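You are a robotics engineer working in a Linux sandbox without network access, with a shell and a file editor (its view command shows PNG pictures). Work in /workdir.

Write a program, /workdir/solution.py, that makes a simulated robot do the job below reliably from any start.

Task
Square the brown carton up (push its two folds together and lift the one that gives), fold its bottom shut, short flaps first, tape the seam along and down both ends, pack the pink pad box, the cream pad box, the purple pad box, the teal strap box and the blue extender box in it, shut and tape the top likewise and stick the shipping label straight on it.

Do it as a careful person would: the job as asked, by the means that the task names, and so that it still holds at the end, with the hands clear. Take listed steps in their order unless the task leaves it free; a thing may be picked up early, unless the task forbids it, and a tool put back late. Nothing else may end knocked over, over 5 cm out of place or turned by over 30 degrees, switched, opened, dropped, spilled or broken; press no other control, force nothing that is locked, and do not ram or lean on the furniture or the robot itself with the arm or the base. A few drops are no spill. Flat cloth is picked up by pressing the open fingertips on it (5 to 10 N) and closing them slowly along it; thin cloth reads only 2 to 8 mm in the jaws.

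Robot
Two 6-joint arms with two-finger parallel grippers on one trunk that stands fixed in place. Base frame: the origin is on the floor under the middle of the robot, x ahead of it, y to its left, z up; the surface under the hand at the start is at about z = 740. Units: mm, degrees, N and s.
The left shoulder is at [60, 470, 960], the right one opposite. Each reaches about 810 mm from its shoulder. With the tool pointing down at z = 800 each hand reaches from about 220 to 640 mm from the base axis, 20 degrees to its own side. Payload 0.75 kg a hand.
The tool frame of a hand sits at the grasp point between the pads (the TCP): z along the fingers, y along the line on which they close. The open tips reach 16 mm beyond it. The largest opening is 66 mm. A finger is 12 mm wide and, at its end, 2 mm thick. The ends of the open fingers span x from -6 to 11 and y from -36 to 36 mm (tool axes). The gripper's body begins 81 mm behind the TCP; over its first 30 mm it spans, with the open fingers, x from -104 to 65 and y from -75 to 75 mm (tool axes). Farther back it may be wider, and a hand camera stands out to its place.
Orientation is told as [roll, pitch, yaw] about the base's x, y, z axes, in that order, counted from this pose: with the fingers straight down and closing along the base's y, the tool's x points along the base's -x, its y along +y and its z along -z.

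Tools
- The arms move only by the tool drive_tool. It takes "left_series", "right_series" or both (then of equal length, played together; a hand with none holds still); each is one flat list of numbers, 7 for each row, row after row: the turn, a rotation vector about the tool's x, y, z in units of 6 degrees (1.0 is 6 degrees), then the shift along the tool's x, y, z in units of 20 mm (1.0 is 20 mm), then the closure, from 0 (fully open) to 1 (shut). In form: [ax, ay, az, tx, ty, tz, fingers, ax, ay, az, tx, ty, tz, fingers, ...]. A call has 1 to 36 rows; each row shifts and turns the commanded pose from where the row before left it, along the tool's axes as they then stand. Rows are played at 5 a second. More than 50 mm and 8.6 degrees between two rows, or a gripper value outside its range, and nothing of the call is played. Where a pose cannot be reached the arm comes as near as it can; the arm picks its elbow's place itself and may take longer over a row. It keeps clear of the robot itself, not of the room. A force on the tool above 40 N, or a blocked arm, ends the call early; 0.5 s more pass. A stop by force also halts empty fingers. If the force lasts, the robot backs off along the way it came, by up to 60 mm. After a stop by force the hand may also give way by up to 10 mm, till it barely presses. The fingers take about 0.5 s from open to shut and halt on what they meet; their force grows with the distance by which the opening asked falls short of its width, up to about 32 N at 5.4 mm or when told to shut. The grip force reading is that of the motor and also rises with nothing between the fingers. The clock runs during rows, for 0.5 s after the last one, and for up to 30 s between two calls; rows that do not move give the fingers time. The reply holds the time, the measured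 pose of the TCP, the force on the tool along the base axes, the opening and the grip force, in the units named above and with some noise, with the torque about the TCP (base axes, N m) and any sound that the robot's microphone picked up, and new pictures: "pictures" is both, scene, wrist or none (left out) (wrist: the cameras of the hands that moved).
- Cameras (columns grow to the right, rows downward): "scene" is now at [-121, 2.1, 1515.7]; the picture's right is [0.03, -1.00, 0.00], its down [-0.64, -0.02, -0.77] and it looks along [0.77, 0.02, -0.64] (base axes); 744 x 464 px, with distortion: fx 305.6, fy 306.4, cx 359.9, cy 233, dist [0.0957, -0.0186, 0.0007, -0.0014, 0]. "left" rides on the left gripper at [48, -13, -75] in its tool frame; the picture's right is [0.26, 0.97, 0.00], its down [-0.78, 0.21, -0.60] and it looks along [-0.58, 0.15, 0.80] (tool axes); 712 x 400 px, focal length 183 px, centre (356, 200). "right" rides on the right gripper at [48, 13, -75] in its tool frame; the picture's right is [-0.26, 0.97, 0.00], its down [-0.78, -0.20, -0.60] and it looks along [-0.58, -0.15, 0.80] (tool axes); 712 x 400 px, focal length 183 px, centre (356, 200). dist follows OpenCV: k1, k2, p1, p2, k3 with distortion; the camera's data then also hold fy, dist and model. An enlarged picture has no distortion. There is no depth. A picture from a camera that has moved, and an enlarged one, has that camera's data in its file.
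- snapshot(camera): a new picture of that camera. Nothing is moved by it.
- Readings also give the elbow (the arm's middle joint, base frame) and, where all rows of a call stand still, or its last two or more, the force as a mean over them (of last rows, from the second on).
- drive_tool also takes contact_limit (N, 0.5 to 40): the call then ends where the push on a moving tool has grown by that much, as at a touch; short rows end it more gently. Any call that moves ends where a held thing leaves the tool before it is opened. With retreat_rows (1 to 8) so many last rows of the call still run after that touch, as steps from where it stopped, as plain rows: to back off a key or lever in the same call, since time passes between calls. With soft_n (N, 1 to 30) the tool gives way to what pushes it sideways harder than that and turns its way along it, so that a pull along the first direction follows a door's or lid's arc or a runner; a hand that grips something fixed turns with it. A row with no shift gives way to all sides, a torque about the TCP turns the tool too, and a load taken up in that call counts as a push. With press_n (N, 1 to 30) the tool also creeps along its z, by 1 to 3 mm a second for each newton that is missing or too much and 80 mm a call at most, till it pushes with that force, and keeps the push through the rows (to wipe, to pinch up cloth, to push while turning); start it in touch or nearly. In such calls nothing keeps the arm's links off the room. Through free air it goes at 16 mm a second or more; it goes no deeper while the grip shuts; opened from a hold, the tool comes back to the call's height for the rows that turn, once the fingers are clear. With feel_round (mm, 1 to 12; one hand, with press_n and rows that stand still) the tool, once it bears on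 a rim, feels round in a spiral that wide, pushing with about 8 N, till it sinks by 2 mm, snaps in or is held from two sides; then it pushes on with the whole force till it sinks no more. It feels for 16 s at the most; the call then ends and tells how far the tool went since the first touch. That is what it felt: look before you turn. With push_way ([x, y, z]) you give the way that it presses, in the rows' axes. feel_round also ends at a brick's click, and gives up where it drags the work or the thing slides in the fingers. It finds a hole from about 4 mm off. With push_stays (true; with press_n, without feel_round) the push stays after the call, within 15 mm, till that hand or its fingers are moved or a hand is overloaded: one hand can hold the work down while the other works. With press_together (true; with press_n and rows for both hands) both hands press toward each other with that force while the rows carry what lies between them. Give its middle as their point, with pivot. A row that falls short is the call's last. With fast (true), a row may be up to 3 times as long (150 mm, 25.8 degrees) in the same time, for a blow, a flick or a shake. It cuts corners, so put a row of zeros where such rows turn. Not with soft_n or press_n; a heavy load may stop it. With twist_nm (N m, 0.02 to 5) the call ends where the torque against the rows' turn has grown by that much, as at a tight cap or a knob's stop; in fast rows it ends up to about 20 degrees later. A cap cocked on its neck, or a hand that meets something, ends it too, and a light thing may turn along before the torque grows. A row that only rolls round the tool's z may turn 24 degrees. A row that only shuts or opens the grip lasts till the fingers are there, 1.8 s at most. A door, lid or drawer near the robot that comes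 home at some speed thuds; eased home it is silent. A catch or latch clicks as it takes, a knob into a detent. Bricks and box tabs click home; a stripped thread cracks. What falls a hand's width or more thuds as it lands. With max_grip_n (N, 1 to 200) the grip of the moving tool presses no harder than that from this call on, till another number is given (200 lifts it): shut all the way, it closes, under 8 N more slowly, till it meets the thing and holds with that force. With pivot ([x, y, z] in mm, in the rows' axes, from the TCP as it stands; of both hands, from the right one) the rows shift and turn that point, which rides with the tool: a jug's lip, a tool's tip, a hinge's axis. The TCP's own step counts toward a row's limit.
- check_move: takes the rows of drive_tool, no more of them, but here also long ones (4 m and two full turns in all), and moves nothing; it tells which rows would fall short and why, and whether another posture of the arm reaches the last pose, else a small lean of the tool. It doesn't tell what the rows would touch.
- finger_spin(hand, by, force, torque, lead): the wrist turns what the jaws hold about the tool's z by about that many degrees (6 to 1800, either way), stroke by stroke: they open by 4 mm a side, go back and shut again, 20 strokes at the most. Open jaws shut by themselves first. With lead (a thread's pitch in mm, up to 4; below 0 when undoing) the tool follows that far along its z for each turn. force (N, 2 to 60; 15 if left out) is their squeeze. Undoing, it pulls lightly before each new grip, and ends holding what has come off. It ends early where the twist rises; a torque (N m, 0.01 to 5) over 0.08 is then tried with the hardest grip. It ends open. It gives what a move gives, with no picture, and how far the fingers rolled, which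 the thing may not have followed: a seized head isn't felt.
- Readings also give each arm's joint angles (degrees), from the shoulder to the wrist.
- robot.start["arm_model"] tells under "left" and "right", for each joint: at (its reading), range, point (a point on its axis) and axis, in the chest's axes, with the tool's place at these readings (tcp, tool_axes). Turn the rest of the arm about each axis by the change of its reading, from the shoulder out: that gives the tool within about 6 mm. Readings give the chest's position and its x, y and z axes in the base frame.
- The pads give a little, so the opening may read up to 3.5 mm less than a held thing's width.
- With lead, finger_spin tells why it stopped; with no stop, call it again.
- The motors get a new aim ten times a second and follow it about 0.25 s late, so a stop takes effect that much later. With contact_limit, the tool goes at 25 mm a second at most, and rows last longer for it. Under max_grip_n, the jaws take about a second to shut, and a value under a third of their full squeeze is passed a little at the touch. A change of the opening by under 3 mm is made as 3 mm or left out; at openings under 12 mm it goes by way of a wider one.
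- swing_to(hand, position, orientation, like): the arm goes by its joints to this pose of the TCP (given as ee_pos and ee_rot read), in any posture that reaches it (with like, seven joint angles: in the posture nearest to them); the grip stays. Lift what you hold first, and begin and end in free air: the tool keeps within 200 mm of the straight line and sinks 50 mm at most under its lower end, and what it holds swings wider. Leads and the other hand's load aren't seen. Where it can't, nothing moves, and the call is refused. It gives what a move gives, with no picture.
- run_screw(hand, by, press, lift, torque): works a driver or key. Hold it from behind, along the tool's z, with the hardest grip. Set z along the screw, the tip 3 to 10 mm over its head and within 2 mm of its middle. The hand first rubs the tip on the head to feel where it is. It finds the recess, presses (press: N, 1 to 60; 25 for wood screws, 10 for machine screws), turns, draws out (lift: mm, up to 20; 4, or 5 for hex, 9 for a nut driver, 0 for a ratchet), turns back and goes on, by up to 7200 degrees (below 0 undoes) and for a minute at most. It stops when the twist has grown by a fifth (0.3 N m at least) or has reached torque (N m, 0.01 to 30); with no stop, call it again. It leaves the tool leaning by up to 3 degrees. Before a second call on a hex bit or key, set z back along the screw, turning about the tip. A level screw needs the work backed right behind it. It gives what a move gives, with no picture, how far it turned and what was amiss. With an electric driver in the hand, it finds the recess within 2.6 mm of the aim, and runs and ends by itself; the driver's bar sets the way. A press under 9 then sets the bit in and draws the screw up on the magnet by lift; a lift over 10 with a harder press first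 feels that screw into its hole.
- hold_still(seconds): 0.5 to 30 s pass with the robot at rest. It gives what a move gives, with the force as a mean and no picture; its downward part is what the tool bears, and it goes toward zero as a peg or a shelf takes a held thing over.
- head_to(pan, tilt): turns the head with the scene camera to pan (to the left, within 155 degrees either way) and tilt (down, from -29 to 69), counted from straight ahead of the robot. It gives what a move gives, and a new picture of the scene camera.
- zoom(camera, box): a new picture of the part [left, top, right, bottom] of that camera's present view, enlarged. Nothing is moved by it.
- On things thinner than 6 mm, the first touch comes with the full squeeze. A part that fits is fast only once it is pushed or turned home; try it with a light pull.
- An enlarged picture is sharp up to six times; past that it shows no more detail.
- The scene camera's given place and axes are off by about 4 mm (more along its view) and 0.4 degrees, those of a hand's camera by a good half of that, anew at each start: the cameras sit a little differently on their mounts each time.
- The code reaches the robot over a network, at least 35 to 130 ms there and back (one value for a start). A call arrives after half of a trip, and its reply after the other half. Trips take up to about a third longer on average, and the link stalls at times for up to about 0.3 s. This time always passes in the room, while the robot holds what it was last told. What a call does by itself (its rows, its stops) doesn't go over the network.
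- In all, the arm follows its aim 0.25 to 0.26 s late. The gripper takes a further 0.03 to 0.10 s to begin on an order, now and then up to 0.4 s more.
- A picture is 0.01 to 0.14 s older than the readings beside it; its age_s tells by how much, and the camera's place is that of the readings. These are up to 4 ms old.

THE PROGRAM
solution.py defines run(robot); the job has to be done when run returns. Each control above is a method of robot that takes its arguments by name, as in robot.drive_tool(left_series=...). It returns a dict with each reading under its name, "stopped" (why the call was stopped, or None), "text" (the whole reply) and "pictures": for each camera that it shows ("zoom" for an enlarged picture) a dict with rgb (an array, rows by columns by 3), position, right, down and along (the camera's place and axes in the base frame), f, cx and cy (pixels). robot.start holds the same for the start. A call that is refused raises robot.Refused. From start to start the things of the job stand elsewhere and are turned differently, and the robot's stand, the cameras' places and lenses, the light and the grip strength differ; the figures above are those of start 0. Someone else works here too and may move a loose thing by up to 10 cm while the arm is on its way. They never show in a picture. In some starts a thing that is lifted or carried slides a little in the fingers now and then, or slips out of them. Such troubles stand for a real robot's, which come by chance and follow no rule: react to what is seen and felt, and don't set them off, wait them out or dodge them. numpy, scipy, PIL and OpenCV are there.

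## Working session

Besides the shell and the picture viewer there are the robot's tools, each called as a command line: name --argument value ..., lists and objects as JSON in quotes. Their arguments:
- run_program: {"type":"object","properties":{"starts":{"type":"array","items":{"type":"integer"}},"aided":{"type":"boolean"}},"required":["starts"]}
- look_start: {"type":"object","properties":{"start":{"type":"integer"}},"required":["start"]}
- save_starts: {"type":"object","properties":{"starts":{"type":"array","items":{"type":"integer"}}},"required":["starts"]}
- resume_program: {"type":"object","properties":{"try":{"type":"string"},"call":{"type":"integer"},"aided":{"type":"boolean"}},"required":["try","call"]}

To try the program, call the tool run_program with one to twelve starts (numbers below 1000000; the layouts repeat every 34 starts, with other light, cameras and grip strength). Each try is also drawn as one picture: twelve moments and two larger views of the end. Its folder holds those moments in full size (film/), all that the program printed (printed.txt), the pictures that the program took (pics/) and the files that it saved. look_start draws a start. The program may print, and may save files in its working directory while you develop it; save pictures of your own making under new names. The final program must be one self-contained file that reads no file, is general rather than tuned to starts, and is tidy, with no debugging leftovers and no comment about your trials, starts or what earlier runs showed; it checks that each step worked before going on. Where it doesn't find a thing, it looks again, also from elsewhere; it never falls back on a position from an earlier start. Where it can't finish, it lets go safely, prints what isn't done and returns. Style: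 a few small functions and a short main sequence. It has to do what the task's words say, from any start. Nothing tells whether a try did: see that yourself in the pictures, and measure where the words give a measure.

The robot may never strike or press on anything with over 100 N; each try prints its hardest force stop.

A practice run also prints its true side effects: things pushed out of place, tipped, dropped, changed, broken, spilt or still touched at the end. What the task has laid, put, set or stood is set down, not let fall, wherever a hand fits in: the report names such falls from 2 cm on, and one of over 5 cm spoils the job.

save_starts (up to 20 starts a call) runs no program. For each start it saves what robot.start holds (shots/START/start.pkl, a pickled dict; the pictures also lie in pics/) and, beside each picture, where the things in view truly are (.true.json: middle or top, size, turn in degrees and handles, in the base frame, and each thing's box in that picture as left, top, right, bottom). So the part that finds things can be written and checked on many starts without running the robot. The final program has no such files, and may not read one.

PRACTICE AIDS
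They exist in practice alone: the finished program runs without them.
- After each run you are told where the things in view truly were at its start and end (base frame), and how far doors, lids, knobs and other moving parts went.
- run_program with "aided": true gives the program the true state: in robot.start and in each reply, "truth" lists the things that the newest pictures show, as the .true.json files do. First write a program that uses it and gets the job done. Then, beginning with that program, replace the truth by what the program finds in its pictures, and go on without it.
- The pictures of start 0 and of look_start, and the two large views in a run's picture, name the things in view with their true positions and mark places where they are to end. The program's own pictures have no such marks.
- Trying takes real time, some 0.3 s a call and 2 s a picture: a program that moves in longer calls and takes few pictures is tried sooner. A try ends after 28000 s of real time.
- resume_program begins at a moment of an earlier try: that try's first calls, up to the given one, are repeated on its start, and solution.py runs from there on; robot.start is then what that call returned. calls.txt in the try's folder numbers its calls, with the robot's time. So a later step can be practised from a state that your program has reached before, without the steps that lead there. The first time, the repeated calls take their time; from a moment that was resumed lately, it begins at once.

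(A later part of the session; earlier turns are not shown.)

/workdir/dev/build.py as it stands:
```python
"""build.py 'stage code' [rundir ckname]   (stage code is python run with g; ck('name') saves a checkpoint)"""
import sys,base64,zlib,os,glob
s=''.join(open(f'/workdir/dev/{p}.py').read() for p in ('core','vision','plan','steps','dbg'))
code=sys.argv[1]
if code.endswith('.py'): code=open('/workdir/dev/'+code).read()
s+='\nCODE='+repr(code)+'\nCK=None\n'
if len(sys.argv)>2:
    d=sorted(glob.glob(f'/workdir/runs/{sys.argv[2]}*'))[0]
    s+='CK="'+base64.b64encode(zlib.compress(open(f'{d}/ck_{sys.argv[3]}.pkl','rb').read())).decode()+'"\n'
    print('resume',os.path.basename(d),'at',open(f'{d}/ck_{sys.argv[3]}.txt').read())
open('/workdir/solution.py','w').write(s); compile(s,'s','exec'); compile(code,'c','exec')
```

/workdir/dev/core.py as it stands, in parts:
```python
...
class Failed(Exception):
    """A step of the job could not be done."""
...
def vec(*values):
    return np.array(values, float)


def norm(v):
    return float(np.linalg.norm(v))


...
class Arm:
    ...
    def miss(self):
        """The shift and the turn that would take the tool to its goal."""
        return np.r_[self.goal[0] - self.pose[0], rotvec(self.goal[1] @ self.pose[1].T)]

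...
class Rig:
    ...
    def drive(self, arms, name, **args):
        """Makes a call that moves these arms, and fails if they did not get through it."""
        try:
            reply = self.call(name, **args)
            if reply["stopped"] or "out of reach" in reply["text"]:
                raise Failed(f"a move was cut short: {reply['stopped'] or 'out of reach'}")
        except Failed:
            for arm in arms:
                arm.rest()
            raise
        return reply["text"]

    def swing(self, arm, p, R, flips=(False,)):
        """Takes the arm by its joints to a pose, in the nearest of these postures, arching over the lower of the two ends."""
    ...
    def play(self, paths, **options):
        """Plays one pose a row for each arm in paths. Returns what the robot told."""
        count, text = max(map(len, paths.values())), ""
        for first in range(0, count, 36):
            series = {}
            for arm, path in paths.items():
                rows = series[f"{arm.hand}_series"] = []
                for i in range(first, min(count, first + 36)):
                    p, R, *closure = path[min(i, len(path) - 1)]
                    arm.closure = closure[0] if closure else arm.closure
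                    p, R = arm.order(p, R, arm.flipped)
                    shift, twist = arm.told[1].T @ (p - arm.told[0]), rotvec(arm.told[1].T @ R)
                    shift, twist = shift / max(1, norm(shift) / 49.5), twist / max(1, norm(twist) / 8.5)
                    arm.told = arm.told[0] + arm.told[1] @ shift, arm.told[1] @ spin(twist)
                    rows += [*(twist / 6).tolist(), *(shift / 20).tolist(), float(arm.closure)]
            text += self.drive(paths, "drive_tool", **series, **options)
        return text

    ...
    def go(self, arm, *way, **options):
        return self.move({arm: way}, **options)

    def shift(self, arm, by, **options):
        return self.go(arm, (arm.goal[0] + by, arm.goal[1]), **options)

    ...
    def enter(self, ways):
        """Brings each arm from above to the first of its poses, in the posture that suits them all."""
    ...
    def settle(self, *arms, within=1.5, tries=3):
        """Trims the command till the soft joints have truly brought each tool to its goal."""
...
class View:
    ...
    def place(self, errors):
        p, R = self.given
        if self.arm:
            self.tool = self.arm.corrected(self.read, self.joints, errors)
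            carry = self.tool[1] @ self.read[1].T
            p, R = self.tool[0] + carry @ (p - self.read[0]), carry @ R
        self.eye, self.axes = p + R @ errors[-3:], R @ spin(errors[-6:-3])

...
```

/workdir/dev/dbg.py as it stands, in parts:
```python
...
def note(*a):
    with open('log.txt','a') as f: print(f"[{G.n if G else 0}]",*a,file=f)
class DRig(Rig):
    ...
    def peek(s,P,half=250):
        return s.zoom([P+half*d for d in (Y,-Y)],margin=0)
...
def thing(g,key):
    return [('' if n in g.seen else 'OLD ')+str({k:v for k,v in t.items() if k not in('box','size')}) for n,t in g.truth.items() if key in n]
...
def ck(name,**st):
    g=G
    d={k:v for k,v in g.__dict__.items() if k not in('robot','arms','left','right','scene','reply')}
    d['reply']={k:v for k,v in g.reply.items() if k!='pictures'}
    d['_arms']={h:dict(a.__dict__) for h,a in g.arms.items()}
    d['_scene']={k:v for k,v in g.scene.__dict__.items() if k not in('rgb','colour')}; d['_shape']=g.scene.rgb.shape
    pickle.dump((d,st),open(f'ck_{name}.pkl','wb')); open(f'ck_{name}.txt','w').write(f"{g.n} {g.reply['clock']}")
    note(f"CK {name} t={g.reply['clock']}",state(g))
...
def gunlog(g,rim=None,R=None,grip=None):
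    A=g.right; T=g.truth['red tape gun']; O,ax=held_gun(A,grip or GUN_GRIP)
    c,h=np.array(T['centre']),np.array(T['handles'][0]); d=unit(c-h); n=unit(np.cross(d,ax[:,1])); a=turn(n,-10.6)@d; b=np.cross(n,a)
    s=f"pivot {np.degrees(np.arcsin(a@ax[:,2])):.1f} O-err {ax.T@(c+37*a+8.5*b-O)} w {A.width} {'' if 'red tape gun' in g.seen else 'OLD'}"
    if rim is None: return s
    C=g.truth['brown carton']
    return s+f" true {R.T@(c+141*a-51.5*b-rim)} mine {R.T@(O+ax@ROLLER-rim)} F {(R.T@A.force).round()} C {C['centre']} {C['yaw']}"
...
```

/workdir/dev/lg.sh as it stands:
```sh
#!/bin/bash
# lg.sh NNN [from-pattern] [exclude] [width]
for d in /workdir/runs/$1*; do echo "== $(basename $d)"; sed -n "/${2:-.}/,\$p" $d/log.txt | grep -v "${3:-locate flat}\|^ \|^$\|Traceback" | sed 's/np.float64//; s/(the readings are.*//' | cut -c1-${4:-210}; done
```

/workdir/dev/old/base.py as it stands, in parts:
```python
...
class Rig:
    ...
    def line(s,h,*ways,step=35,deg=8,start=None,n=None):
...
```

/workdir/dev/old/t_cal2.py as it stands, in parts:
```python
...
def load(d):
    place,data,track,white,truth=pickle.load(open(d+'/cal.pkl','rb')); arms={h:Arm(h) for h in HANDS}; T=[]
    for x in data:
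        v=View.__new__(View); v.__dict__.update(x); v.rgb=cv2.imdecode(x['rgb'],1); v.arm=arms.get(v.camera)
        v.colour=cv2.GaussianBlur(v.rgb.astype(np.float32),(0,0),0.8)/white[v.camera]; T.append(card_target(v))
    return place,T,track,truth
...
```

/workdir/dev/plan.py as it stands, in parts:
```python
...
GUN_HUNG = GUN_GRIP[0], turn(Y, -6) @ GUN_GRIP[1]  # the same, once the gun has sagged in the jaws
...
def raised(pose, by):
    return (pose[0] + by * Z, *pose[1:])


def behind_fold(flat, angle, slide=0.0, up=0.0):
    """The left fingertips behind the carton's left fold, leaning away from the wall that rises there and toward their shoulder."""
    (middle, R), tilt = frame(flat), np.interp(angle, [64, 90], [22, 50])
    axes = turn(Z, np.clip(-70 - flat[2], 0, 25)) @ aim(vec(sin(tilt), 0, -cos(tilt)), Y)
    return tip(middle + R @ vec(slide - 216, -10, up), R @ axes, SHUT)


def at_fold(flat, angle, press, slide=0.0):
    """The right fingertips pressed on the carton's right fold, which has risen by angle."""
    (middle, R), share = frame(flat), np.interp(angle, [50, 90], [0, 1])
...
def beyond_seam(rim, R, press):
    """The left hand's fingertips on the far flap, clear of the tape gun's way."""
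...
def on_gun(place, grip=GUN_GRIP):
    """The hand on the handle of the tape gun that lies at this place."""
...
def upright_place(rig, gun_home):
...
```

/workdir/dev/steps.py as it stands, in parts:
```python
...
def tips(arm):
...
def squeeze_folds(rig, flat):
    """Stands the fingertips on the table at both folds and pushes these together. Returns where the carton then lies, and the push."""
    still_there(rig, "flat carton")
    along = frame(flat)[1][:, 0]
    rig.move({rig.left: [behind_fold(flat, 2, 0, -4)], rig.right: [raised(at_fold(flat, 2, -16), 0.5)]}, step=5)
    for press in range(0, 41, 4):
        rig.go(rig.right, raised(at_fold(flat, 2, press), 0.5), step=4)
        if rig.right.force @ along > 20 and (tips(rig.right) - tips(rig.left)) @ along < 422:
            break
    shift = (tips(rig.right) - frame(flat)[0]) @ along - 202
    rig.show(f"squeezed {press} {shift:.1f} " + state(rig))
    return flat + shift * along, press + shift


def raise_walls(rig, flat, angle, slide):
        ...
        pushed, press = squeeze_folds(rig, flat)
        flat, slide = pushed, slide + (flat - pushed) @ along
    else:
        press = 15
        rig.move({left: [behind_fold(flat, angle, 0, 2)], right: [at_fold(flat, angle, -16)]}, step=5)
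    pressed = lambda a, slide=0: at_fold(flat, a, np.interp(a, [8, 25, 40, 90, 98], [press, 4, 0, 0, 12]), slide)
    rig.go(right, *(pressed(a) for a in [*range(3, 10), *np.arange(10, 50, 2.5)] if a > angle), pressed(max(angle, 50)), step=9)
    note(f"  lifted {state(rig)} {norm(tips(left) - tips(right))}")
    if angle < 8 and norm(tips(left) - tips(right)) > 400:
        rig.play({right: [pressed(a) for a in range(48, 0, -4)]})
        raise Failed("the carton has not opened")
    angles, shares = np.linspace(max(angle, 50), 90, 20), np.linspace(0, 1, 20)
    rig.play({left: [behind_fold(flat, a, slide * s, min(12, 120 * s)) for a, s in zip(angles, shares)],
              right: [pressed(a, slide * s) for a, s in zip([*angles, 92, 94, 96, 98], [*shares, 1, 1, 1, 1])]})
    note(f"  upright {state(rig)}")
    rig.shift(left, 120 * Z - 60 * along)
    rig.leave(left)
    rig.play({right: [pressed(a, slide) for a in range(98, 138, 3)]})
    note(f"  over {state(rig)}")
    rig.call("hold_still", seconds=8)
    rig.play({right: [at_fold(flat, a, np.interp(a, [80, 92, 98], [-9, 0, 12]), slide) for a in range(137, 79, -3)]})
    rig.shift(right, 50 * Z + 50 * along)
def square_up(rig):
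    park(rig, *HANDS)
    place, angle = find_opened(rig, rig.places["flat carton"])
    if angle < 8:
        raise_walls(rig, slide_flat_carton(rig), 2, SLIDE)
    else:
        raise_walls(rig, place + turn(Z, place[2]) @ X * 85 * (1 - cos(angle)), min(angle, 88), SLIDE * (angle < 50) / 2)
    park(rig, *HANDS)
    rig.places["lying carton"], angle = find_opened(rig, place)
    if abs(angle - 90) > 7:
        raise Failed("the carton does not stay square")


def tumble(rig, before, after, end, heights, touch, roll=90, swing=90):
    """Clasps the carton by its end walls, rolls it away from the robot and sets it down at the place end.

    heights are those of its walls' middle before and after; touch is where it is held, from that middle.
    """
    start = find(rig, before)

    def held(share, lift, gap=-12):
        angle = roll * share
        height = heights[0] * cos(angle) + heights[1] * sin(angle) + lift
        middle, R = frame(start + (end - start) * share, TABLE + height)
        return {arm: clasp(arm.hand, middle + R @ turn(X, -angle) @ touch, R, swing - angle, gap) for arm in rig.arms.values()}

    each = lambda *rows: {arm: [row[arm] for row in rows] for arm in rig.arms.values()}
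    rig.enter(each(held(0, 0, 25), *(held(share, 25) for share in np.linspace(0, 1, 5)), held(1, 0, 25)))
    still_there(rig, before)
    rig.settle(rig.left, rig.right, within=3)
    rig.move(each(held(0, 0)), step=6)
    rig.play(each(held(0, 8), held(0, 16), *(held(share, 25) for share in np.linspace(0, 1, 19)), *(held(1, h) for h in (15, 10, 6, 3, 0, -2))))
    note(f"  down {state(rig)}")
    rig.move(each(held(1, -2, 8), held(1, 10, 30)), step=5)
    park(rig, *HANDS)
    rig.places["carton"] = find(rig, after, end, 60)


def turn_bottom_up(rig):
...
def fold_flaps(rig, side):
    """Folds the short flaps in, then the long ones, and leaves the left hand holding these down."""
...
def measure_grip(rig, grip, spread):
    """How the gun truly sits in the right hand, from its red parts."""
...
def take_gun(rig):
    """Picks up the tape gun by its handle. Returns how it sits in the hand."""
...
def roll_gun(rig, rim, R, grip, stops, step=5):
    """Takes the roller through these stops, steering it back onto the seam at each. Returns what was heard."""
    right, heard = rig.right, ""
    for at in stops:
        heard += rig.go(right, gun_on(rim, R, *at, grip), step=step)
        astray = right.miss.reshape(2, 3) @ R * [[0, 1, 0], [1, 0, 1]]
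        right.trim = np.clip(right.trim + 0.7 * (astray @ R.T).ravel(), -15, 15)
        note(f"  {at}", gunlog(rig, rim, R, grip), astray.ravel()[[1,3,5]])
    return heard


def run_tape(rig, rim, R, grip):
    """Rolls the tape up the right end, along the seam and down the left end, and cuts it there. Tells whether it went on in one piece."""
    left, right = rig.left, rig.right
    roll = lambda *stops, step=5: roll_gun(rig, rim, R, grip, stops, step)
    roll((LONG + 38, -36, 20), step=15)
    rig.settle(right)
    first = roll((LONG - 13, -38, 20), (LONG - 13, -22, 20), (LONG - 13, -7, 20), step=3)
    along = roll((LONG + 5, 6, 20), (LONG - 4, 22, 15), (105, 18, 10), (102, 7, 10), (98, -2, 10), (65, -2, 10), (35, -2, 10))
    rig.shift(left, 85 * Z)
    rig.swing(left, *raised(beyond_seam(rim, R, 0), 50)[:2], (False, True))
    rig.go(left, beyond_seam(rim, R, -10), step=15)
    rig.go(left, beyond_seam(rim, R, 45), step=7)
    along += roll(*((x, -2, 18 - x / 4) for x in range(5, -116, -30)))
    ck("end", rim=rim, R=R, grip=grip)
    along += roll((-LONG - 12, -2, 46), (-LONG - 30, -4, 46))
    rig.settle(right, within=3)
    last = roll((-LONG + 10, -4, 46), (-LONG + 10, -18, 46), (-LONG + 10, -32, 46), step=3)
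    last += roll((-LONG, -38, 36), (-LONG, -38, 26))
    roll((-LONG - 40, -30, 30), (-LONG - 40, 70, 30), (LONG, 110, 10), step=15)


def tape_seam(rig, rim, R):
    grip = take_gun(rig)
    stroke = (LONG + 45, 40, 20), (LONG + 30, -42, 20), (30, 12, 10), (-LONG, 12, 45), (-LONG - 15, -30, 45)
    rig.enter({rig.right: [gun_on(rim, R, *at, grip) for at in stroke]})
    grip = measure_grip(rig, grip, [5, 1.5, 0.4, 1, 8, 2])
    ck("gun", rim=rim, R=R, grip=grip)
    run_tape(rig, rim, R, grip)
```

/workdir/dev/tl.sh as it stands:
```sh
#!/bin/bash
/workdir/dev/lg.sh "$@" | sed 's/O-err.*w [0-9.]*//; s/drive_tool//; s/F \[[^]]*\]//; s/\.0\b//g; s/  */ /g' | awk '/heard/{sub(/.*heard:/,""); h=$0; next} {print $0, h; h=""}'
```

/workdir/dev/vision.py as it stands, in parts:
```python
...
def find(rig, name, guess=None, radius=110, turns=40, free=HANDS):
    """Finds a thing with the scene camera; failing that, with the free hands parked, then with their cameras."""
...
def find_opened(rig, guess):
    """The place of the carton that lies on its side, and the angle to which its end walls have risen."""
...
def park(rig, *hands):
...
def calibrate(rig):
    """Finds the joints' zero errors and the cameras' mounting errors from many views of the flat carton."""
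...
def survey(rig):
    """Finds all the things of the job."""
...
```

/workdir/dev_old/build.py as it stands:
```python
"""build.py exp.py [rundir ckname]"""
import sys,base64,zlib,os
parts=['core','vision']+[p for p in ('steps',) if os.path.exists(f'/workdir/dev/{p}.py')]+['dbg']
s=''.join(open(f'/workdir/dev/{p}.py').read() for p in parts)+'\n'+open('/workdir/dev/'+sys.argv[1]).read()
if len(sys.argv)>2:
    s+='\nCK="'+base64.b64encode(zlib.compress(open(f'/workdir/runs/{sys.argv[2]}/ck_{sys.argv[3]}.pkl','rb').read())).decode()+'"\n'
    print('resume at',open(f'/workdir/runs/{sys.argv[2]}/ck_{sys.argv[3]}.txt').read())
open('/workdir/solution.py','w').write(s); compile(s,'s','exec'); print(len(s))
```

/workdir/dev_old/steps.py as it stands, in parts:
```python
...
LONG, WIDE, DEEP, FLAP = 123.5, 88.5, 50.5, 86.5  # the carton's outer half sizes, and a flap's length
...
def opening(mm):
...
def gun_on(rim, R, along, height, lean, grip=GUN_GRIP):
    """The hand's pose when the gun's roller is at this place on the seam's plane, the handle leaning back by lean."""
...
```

View /workdir/start0/pics/000_scene.png

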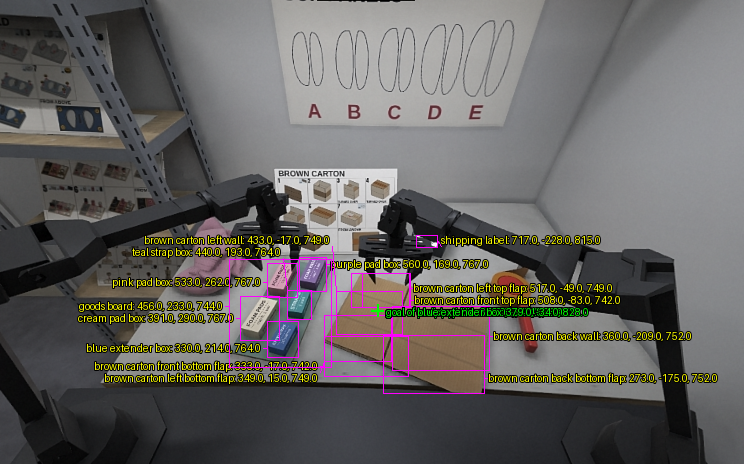

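```bash
cd /workdir; ls runs | tail -20; python3 -c "
import json
for t in json.load(open('shots/5/pics/000_scene.true.json')) if False else []: pass
import glob
print(glob.glob('shots/5/*'),glob.glob('shots/5/pics/*'))"
```

```text
048_start3
048_start32
049_start21
049_start3
049_start32
050_start3
051_start3
052_start3
053_start16
053_start32
053_start5
054_start5
055_start5
056_start32
056_start33
056_start5
057_start5
058_start5
059_start5
060_start5
['shots/5/start.pkl', 'shots/5/pics'] ['shots/5/pics/000_scene.png', 'shots/5/pics/000_left.json', 'shots/5/pics/000_left.png', 'shots/5/pics/000_scene.json', 'shots/5/pics/000_scene.true.json', 'shots/5/pics/000_right.true.json', 'shots/5/pics/000_right.png', 'shots/5/pics/000_left.true.json', 'shots/5/pics/000_right.json']
```

```bash
cd /workdir && grep -h -A3 "squeezed" runs/05[0-6]*/log.txt | cut -c1-330 | grep -v "^--" | head -60; python3 -c "
import json
for t in json.load(open('shots/5/pics/000_scene.true.json')): print({k:v for k,v in t.items() if k!='box'})" | cut -c1-250
```

```text
[74] squeezed 16 1.1 C [355.0, 48.0, 742.0] -81.0 tilt 0 back.wall=178 left.wall=2 L p[318.7 171.9 758.5] e[ 0.2 -2.   7.6] er[-0.6 -0.1 -0. ] F[-14.  18.  25.] w0.0 R p[ 390.4 -246.9  757. ] e[  6.7 -15.   -1.2] er[-1.  -0.2 -1.1] F[-11. -23.  12.] w0.0
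[75]   lifted C [355.0, 46.0, 743.0] -82.0 tilt 0 back.wall=132 left.wall=48 381.8117846232828
[76]   upright C [371.0, -39.0, 746.0] -79.0 tilt 2 back.wall=83 left.wall=97
[79]   over C [366.0, -29.0, 742.0] -81.0 tilt 0 back.wall=45 left.wall=135
[77] squeezed 16 3.5 C [376.0, -66.0, 742.0] -79.0 tilt 0 back.wall=178 left.wall=2 L p[344.9  56.5 757.2] e[ 1.5 -3.2  6.4] er[-0.2 -0.9 -0.8] F[-7. 11. 18.] w0.0 R p[ 422.1 -362.4  757.8] e[  6.7 -17.4  -0.4] er[-1.  -0.3 -1.6] F[ -8. -23.  10.] w0.0
[78]   lifted C [376.0, -68.0, 743.0] -80.0 tilt 0 back.wall=129 left.wall=51 381.48726501130824
[79]   upright C [394.0, -152.0, 746.0] -78.0 tilt 2 back.wall=82 left.wall=98
[82]   over C [386.0, -139.0, 742.0] -81.0 tilt 0 back.wall=45 left.wall=135
[68] squeezed 12 -6.0 C [414.0, -120.0, 742.0] -116.0 tilt 0 back.wall=178 left.wall=2 L p[462.6   3.2 756.9] e[7.7 3.2 6.1] er[-0.5 -0.3  0.9] F[-10.  13.  10.] w0.0 R p[ 279.1 -380.9  760.1] e[-2.4 -4.3 -0.8] er[-0.5  0.5 -0.4] F[-16. -18.  16.] w0.0
[69]   lifted C [414.0, -120.0, 742.0] -116.0 tilt 0 back.wall=178 left.wall=2 380.5290951220936
[70]   upright C [389.0, -179.0, 742.0] -115.0 tilt 0 back.wall=178 left.wall=2
[73]   over C [389.0, -179.0, 742.0] -115.0 tilt 0 back.wall=178 left.wall=2
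[77] squeezed 32 -5.9 C [478.0, -113.0, 742.0] -90.0 tilt 0 back.wall=178 left.wall=2 L p[478.1  13.5 761.9] e[11.6  2.6 11.1] er[-0.6 -0.7  0.8] F[-8. 15. 15.] w0.0 R p[ 478.7 -408.8  766.2] e[  8.7 -24.9   6.1] er[-1.  -1.1 -1.7] F[-14. -22.   6.] w0.0
[78]   lifted C [479.0, -114.0, 743.0] -91.0 tilt 1 back.wall=132 left.wall=48 382.0922986318239
[79]   upright C [478.0, -208.0, 747.0] -88.0 tilt 2 back.wall=84 left.wall=96
[82]   over C [485.0, -230.0, 742.0] -86.0 tilt 0 back.wall=45 left.wall=135
[78] squeezed 16 4.4 C [377.0, -67.0, 742.0] -79.0 tilt 0 back.wall=178 left.wall=2 L p[346.4  55.1 757.3] e[ 2.6 -4.6  6.5] er[-0.9 -0.3 -0.5] F[-6.  9. 17.] w0.0 R p[ 425.3 -362.9  760.8] e[  8.9 -18.    0.1] er[-0.7 -0.7 -1.1] F[ -3. -22.   7.] w0.0
[79]   lifted C [378.0, -69.0, 743.0] -79.0 tilt 0 back.wall=130 left.wall=50 383.4693729462495
[80]   upright C [396.0, -151.0, 746.0] -78.0 tilt 2 back.wall=83 left.wall=97
[83]   over C [394.0, -138.0, 742.0] -78.0 tilt 0 back.wall=45 left.wall=135Traceback (most recent call last):
  File "<string>", line 3, in <module>
    for t in json.load(open('shots/5/pics/000_scene.true.json')): print({k:v for k,v in t.items() if k!='box'})
                                                                                        ^^^^^^^
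AttributeError: 'str' object has no attribute 'items'
```

```bash
cd /workdir && dev/tl.sh 060 . xxx 260 | cut -c1-200; python3 -c "
import json
d=json.load(open('shots/5/pics/000_scene.true.json')); print(d.keys())
for t in d[list(d)[-1]]: print({k:v for k,v in t.items() if k!='box'})" | cut -c1-250
```

```text
== 060_start5 
[152] locate tape gun scene [ 505.9 -476.1 26.6] score 0.85 match 0.94 
[155] locate tape gun scene [ 505.8 -476. 26.6] score 0.85 match 0.94 
[164] lifted pivot -7.5  
[165] grip [-1. -1.1 1.1 1. -7.4 -0.3] 0.86 
[170] grip [ 4. 4.5 0.3 0.2 2.5 -0.1] 0.64 
[170] CK gun t=265.8 C [243, -240, 876] -78 tilt 90 back.b=90 back.wall=90 front.b=90 left.b=90 left.wall=90 right.b=90 
[171] (161.5, -36, 20) pivot 0.5 true [152.4 -4.4 -42.5] mine [158.4 -1.8 -39.2] C [243, -240, 876] -78 [0.2 0.4 0.5] 
[174] (110.5, -38, 20) pivot 0.1 true [136.4 -0.9 -36.7] mine [128. -0.2 -35.2] C [245, -238, 877] -78 [-0.4 0.3 -0.3] 
[175] (110.5, -22, 20) pivot 0.2 true [131.1 -2.1 -24.8] mine [121.3 -0.7 -22.9] C [247, -237, 876] -77 [ 0.2 0.2 -0.4]  rip']
[176] (110.5, -7, 20) pivot 0.5 true [130.8 -2.9 -9.8] mine [121.4 -0.3 -8.2] C [247, -237, 876] -77 [-0.3 0.1 0.2] 
[177] (128.5, 6, 20) pivot 0.1 true [129.8 0.1 0.4] mine [128.7 1.4 4.4] C [247, -237, 876] -77 [-0.2 -0.4 0. ] 
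[178] (119.5, 22, 15) pivot -0.3 true [120.2 1.6 15.7] mine [119. 1.6 19.8] C [247, -237, 876] -77 [-0.5 -0.4 0.4] 
[179] (105, 18, 10) pivot -0.6 true [104.3 2.5 13.3] mine [105.5 1.3 18.6] C [247, -237, 876] -77 [-0.3 -0.3 -0.1] 
[180] (102, 7, 10) pivot 1.2 true [104.7 3.7 13. ] mine [105.9 7.6 17.7] C [247, -237, 876] -77 [-2. -1.8 -1. ]  rip']
[181] (98, -2, 10) pivot 1.5 true [101.4 0.7 13.2] mine [104.5 5.6 17.5] C [245, -238, 876] -77 [ 0.2 -1.9 -0.3] 
[182] (65, -2, 10) pivot 2 true [69.9 -5.6 13.2] mine [71.2 1.1 17.8] C [245, -238, 876] -77 [-0.1 -0.3 -0.3]  rip']
[183] (35, -2, 10) pivot 1.9 true [40. -5.6 13.2] mine [41.1 1.4 18. ] C [245, -238, 876] -77 [-0. -0.4 0.2]  rip']
[189] (5, -2, 16.75) pivot 1.9 true [20.5 -7. 12.6] mine [13.8 0. 15.5] C [245, -238, 876] -77 [-2.1 0.7 -0.4]  rip']
[190] (-25, -2, 24.25) pivot 2.1 true [ -4.5 -10.5 13.2] mine [-14.9 -3.3 12.8] C [245, -238, 876] -77 [ 0.4 1. -0.1]  rip']
[191] (-55, -2, 31.75) pivot 1.9 true [-35.4 -11.7 12.9] mine [-46.6 -4.5 10.6] C [245, -238, 876] -77 [1.3 1. 0.2]  rip, rip']
[192] (-85, -2, 39.25) pivot 2.4 true [-67.7 -12.7 13. ] mine [-78.7 -3.9 8.4] C [245, -238, 876] -77 [1.4 0.8 0.3]  rip, rip']
[193] (-115, -2, 46.75) pivot 2.1 true [-100.6 -12. 12. ] mine [-110.3 -3.6 6.7] C [245, -238, 876] -77 [1.7 0.6 0.3]  rip']
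[193] CK end t=310.6 C [245, -238, 876] -77 tilt 90 back.b=90 back.wall=90 front.b=90 left.b=90 left.wall=90 right.b=90 
[194] (-135.5, -2, 46) pivot 2.4 true [-120.2 -9.5 12.6] mine [-129.7 -0.2 7. ] C [245, -238, 876] -77 [-0.2 0.2 0. ]  rip']
[195] (-153.5, -4, 46) pivot 1.6 true [-156.5 -10.1 -11. ] mine [-154.4 -2.7 -5.5] C [246, -238, 876] -77 [0.8 0.2 0.7] 
[196] (-113.5, -4, 46) pivot 1.2 true [-142.5 -8.2 -27.3] mine [-124.2 -2.3 -11.5] C [246, -238, 876] -77 [ 3.9 -0.4 -0.3]  rip']
[197] (-113.5, -18, 46) pivot 3.1 true [-142.2 -7.2 -28.1] mine [-123.5 3.8 -13.4] C [246, -238, 876] -77 [ 0.4 -1.3 -0.5]  snap']
[198] (-113.5, -32, 46) pivot 4.2 true [-142.5 -9.5 -30. ] mine [-128.4 5. -18.5] C [246, -238, 876] -77 [ 1.5 -1.6 -1.2] 
[199] (-123.5, -38, 36) pivot 1.4 true [-144.3 -7.4 -27.7] mine [-135.5 -1.3 -19.6] C [246, -238, 876] -77 [1. 0. 0.2] 
[200] (-123.5, -38, 26) pivot 1.1 true [-149.6 -3.3 -23.6] mine [-139.5 0.9 -17.3] C [248, -237, 876] -77 [ 0. -0.3 0.1] 
[201] (-163.5, -30, 30) pivot 1.6 true [-163. -10. -34.6] mine [-164.5 -3.1 -31.1] C [248, -237, 876] -77 [-4.6 2.2 1.2] 
[202] (-163.5, 70, 30) pivot 1.3 true [-165.4 -10.6 64.1] mine [-165.4 -4.9 68.2] C [248, -237, 876] -77 [0.3 1.3 0.5] 
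[203] (123.5, 110, 10) pivot 1.2 true [120.9 -3.2 105.3] mine [123. 1.9 109.3] C [248, -237, 876] -77 [-3. 0.3 0.1] 
dict_keys(['time_s', 'things'])
{'name': 'brown carton', 'centre': [427.0, -69.0, 742.0], 'size': [240.0, 101.0, 4.0], 'yaw': -77.0, 'tilt': 0, 'foot_top_z': [740.0, 743.0]}
{'name': 'pink pad box', 'centre': [396.0, 121.0, 767.0], 'size': [105.0, 52.0, 38.0], 'yaw': -177.0, 'tilt': 0, 'foot_top_z': [748.0, 786.0]}
{'name': 'brown carton inside', 'top': [383.0, -79.0, 828.0], 'size': [228.0, 158.0], 'yaw': -77.0}
{'name': 'cream pad box', 'centre': [541.0, 123.0, 767.0], 'size': [105.0, 52.0, 38.0], 'yaw': 178.0, 'tilt': 0, 'foot_top_z': [748.0, 786.0]}
{'name': 'purple pad box', 'centre': [350.0, 206.0, 767.0], 'size': [105.0, 52.0, 38.0], 'yaw': -179.0, 'tilt': 0, 'foot_top_z': [748.0, 786.0]}
{'name': 'teal strap box', 'centre': [473.0, 208.0, 764.0], 'size': [75.0, 45.0, 32.0], 'yaw': -176.0, 'tilt': 0, 'foot_top_z': [748.0, 780.0]}
{'name': 'blue extender box', 'centre': [584.0, 210.0, 764.0], 'size': [75.0, 45.0, 32.0], 'yaw': 177.0, 'tilt': 0, 'foot_top_z': [748.0, 780.0]}
{'name': 'shipping label', 'centre': [717.0, -289.0, 815.0], 'size': [76.0, 114.0, 0.0], 'yaw': -70.0, 'tilt': 0, 'foot_top_z': [814.0, 816.0]}
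{'name': 'goods board', 'centre': [465.0, 165.0, 744.0], 'size': [170.0, 350.0, 8.0], 'yaw': 91.0, 'tilt': 0, 'foot_top_z': [740.0, 748.0]}
{'name': 'brown carton back bottom flap', 'centre': [372.0, -256.0, 752.0], 'handles': [[347.0, -301.0, 752.0]], 'moves': 'turns', 'axis': [0.22, -0.98, 0.0], 'pivot': [414.0, -246.0, 752.0], 'now': 0.0, 'shut_open': [90.0, 0.0]}
{'name': 'brown carton back wall', 'centre': [464.0, -235.0, 752.0], 'moves': 'turns', 'axis': [-0.98, -0.22, 0.0], 'pivot': [490.0, -352.0, 750.0], 'now': 178.0, 'shut_open': [90.0, 0.0]}
{'name': 'brown carton front bottom flap', 'centre': [335.0, -90.0, 742.0], 'handles': [[293.0, -59.0, 742.0]], 'moves': 'turns', 'axis': [-0.22, 0.98, 0.0], 'pivot': [377.0, -80.0, 742.0], 'now': 0.0, 'shut_open': [90.0, 0.0]}
{'name': 'brown carton left bottom flap', 'centre': [331.0, -55.0, 749.0], 'handles': [[303.0, -89.0, 750.0]], 'moves': 'turns', 'axis': [0.22, -0.98, 0.03], 'pivot': [373.0, -45.0, 749.0], 'now': 0.0, 'shut_open': [90.0, 0.0]}
{'name': 'brown carton left wall', 'centre': [419.0, -35.0, 749.0], 'moves': 'turns', 'axis': [-0.98, -0.22, 0.0], 'pivot': [438.0, -118.0, 750.0], 'now': 2.0, 'shut_open': [90.0, 0.0]}
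{'name': 'brown carton back top flap', 'centre': [555.0, -215.0, 752.0], 'handles': [[589.0, -207.0, 752.0]], 'moves': 'turns', 'axis': [-0.22, 0.98, 0.0], 'pivot': [513.0, -224.0, 752.0], 'now': 0.0, 'shut_open': [90.0, 0.0]}
{'name': 'brown carton front top flap', 'centre': [518.0, -49.0, 742.0], 'handles': [[552.0, -41.0, 742.0]], 'moves': 'turns', 'axis': [0.22, -0.98, 0.0], 'pivot': [476.0, -58.0, 742.0], 'now': 0.0, 'shut_open': [90.0, 0.0]}
```

```bash
cd /workdir && cp -r dev dev_ctx6 2>/dev/null; python3 - <<'E'
import re
s=open('dev/steps.py').read()
s=s.replace('''    for press in range(0, 41, 4):
        rig.go(rig.right, raised(at_fold(flat, 2, press), 0.5), step=4)
        if rig.right.force @ along > 20 and (tips(rig.right) - tips(rig.left)) @ along < 422:
            break
''','''    for press in range(0, 49, 4):
        rig.go(rig.right, raised(at_fold(flat, 2, press), 0.5), step=4)
        if -rig.right.miss[:3] @ along > 18:
            break
''')
s=s.replace('''    if angle < 8 and norm(tips(left) - tips(right)) > 400:
        rig.play({right: [pressed(a) for a in range(48, 0, -4)]})
        raise Failed("the carton has not opened")
    angles, shares = np.linspace(max(angle, 50), 90, 20), np.linspace(0, 1, 20)
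    rig.play({left: [behind_fold(flat, a, slide * s, min(12, 120 * s)) for a, s in zip(angles, shares)],
''','''    if angle < 8 and find_opened(rig, flat)[1] < 25:
        rig.play({right: [pressed(a) for a in range(48, 0, -4)]})
        raise Failed("the carton has not opened")
    angles = np.linspace(max(angle, 50), 90, 24)
    shares = np.interp(angles, [50, 76], [0, 1])
    rig.play({left: [behind_fold(flat, a, slide * s, min(12, 120 * s)) for a, s in zip(angles, shares)],
''')
i=s.index('def run_tape')
s=s[:i]+'''def run_tape(rig, rim, R, grip):
    """Rolls the tape up the right end, along the seam and down the left end, and cuts it there. Tells whether it went on in one piece."""
    left, right = rig.left, rig.right
    roll = lambda *stops, step=5: roll_gun(rig, rim, R, grip, stops, step)
    roll((LONG + 38, -36, 20), step=15)
    rig.settle(right)
    first = roll((LONG - 13, -38, 20), (LONG - 13, -22, 20), (LONG - 13, -7, 20), step=3)
    along = roll((LONG + 5, 6, 20), (LONG - 4, 22, 22), (105, 18, 25), (103, 9, 25), (101, 3, 25), (98, -2, 25), (75, -2, 25), (50, -2, 25))
    rig.shift(left, 85 * Z)
    rig.swing(left, *raised(beyond_seam(rim, R, 0), 50)[:2], (False, True))
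    rig.go(left, beyond_seam(rim, R, -10), step=15)
    rig.go(left, beyond_seam(rim, R, 45), step=7)
    along += roll(*((x, -2, np.interp(x, [-115, 0], [46, 25])) for x in range(20, -116, -27)))
    along += roll((-LONG - 12, -2, 46), (-LONG - 30, -4, 46))
    rig.settle(right, within=3)
    last = ""
    for at in (-LONG + 10, -4, 46), (-LONG + 10, -18, 46), (-LONG + 10, -32, 46), (-LONG, -38, 36), (-LONG, -38, 26):
        last += "" if "snap" in last else roll(at, step=3)
    roll((-LONG - 40, -30, 36), (-LONG - 40, 70, 30), (LONG, 110, 20), step=15)
    note(f"  heard {first.count('rip')} {along.count('rip')} {along.count('snap')} {last.count('rip')} {last.count('snap')}")


def put_gun(rig, place):
    """Lays the tape gun down at this place."""
    right, pose = rig.right, on_gun(place, GUN_HUNG)
    rig.enter({right: [raised(pose, 220), pose]})
    pose = on_gun(place, measure_grip(rig, GUN_HUNG, [5, 1.5, 3, 2, 8, 2]))
    rig.go(right, raised(pose, 25), step=15)
    rig.settle(right)
    note("  over", gunlog(rig), thing(rig, "tape gun"))
    rig.go(right, raised(pose, -3), step=5)
    note("  down", gunlog(rig), thing(rig, "tape gun"))
    rig.grip(right, opening(46))
    rig.shift(right, 70 * Z)
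    park(rig, "right")
    find(rig, "tape gun", place, 60)


def tape_seam(rig, rim, R, gun_place):
    grip = take_gun(rig)
    stroke = (LONG + 45, 40, 20), (LONG + 30, -42, 20), (30, 12, 25), (-LONG, 12, 45), (-LONG - 15, -30, 45)
    rig.enter({rig.right: [gun_on(rim, R, *at, grip) for at in stroke]})
    grip = measure_grip(rig, grip, [5, 1.5, 0.4, 1, 8, 2])
    ck("gun", rim=rim, R=R, grip=grip)
    run_tape(rig, rim, R, grip)
    rig.shift(rig.left, 85 * Z)
    park(rig, "left")
    put_gun(rig, gun_place)


def turn_upright(rig, place):
    tumble(rig, "carton with its bottom shut", "lying taped carton", place, (DEEP + FLAP, WIDE), vec(0, -50, 15))
    ck("lying")
    tumble(rig, "lying taped carton", "carton with its top open", place, (WIDE, DEEP + 3.5), vec(0, -34, 55))
'''
s=s.replace('''    start = find(rig, before)

    def held''','''    start = find(rig, before, rig.places["carton"])

    def held''')
s=s.replace('''    rig.places["lying carton"], angle = find_opened(rig, place)''','''    rig.places["carton"], angle = find_opened(rig, place)''')
s=s.replace('''        astray = right.miss.reshape''','''        astray = right.miss.reshape''')
s=s.replace('''heard += rig.go(right, gun_on(rim, R, *at, grip), step=step)''','''heard += rig.go(right, gun_on(rim + 3 * R[:, 1], R, *at, grip), step=step)''')
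open('dev/steps.py','w').write(s)
E
grep -n "gripper\b\|rip" runs/060_start5/calls.txt | head -3; cat > dev/x3.py <<'E'
calibrate(g); survey(g); ck('cal'); square_up(g); ck('sq'); turn_bottom_up(g); ck('up'); rim,R=fold_flaps(g,'bottom'); ck('held',rim=rim,R=R)
home=g.places['tape gun']; g.home=home
tape_seam(g,rim,R,vec(480,min(home[1],-560),5)); ck('taped'); g.peek(rim,200)
turn_upright(g,upright_place(g,home)); ck('upright')
E
python3 dev/build.py x3.py
```

```text
(no output)
```

```bash
cd /workdir && grep -h "heard" runs/0[456]*/log.txt | sed 's/.*\[\(.heard\)/\1/' | sort | uniq -c | sort -rn | head -12; python3 - <<'E'
s=open('dev/core.py').read()
s=s.replace('''        """Makes a call that moves these arms, and fails if they did not get through it."""''','''        """Makes a call that moves these arms, and fails if they did not get through it. Returns the sounds heard."""''')
s=s.replace('''        return reply["text"]
''','''        return [word for line in reply["text"].splitlines() if line.startswith("heard:") for word in line.replace(",", " ").split()[1:]]
''')
s=s.replace('''Returns what the robot told."""
        count, text = max(map(len, paths.values())), ""''','''Returns the sounds heard."""
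        count, heard = max(map(len, paths.values())), []''')
s=s.replace('''            text += self.drive(paths, "drive_tool", **series, **options)
        return text''','''            heard += self.drive(paths, "drive_tool", **series, **options)
        return heard''')
open('dev/core.py','w').write(s)
s=open('dev/steps.py').read()
s=s.replace('right, heard = rig.right, ""','right, heard = rig.right, []').replace('''    last = ""
''','''    last = []
''').replace('''last += "" if "snap"''','''last += [] if "snap"''')
open('dev/steps.py','w').write(s)
E
python3 dev/build.py x3.py
```

```text
     18 'heard: rip']
      6 'heard: rip, rip']
      3 'heard: snap']
      2 'heard: snap, rip']
      1 'heard: snap, rip, snap']
      1 'heard: rip, rip, rip, rip']
```

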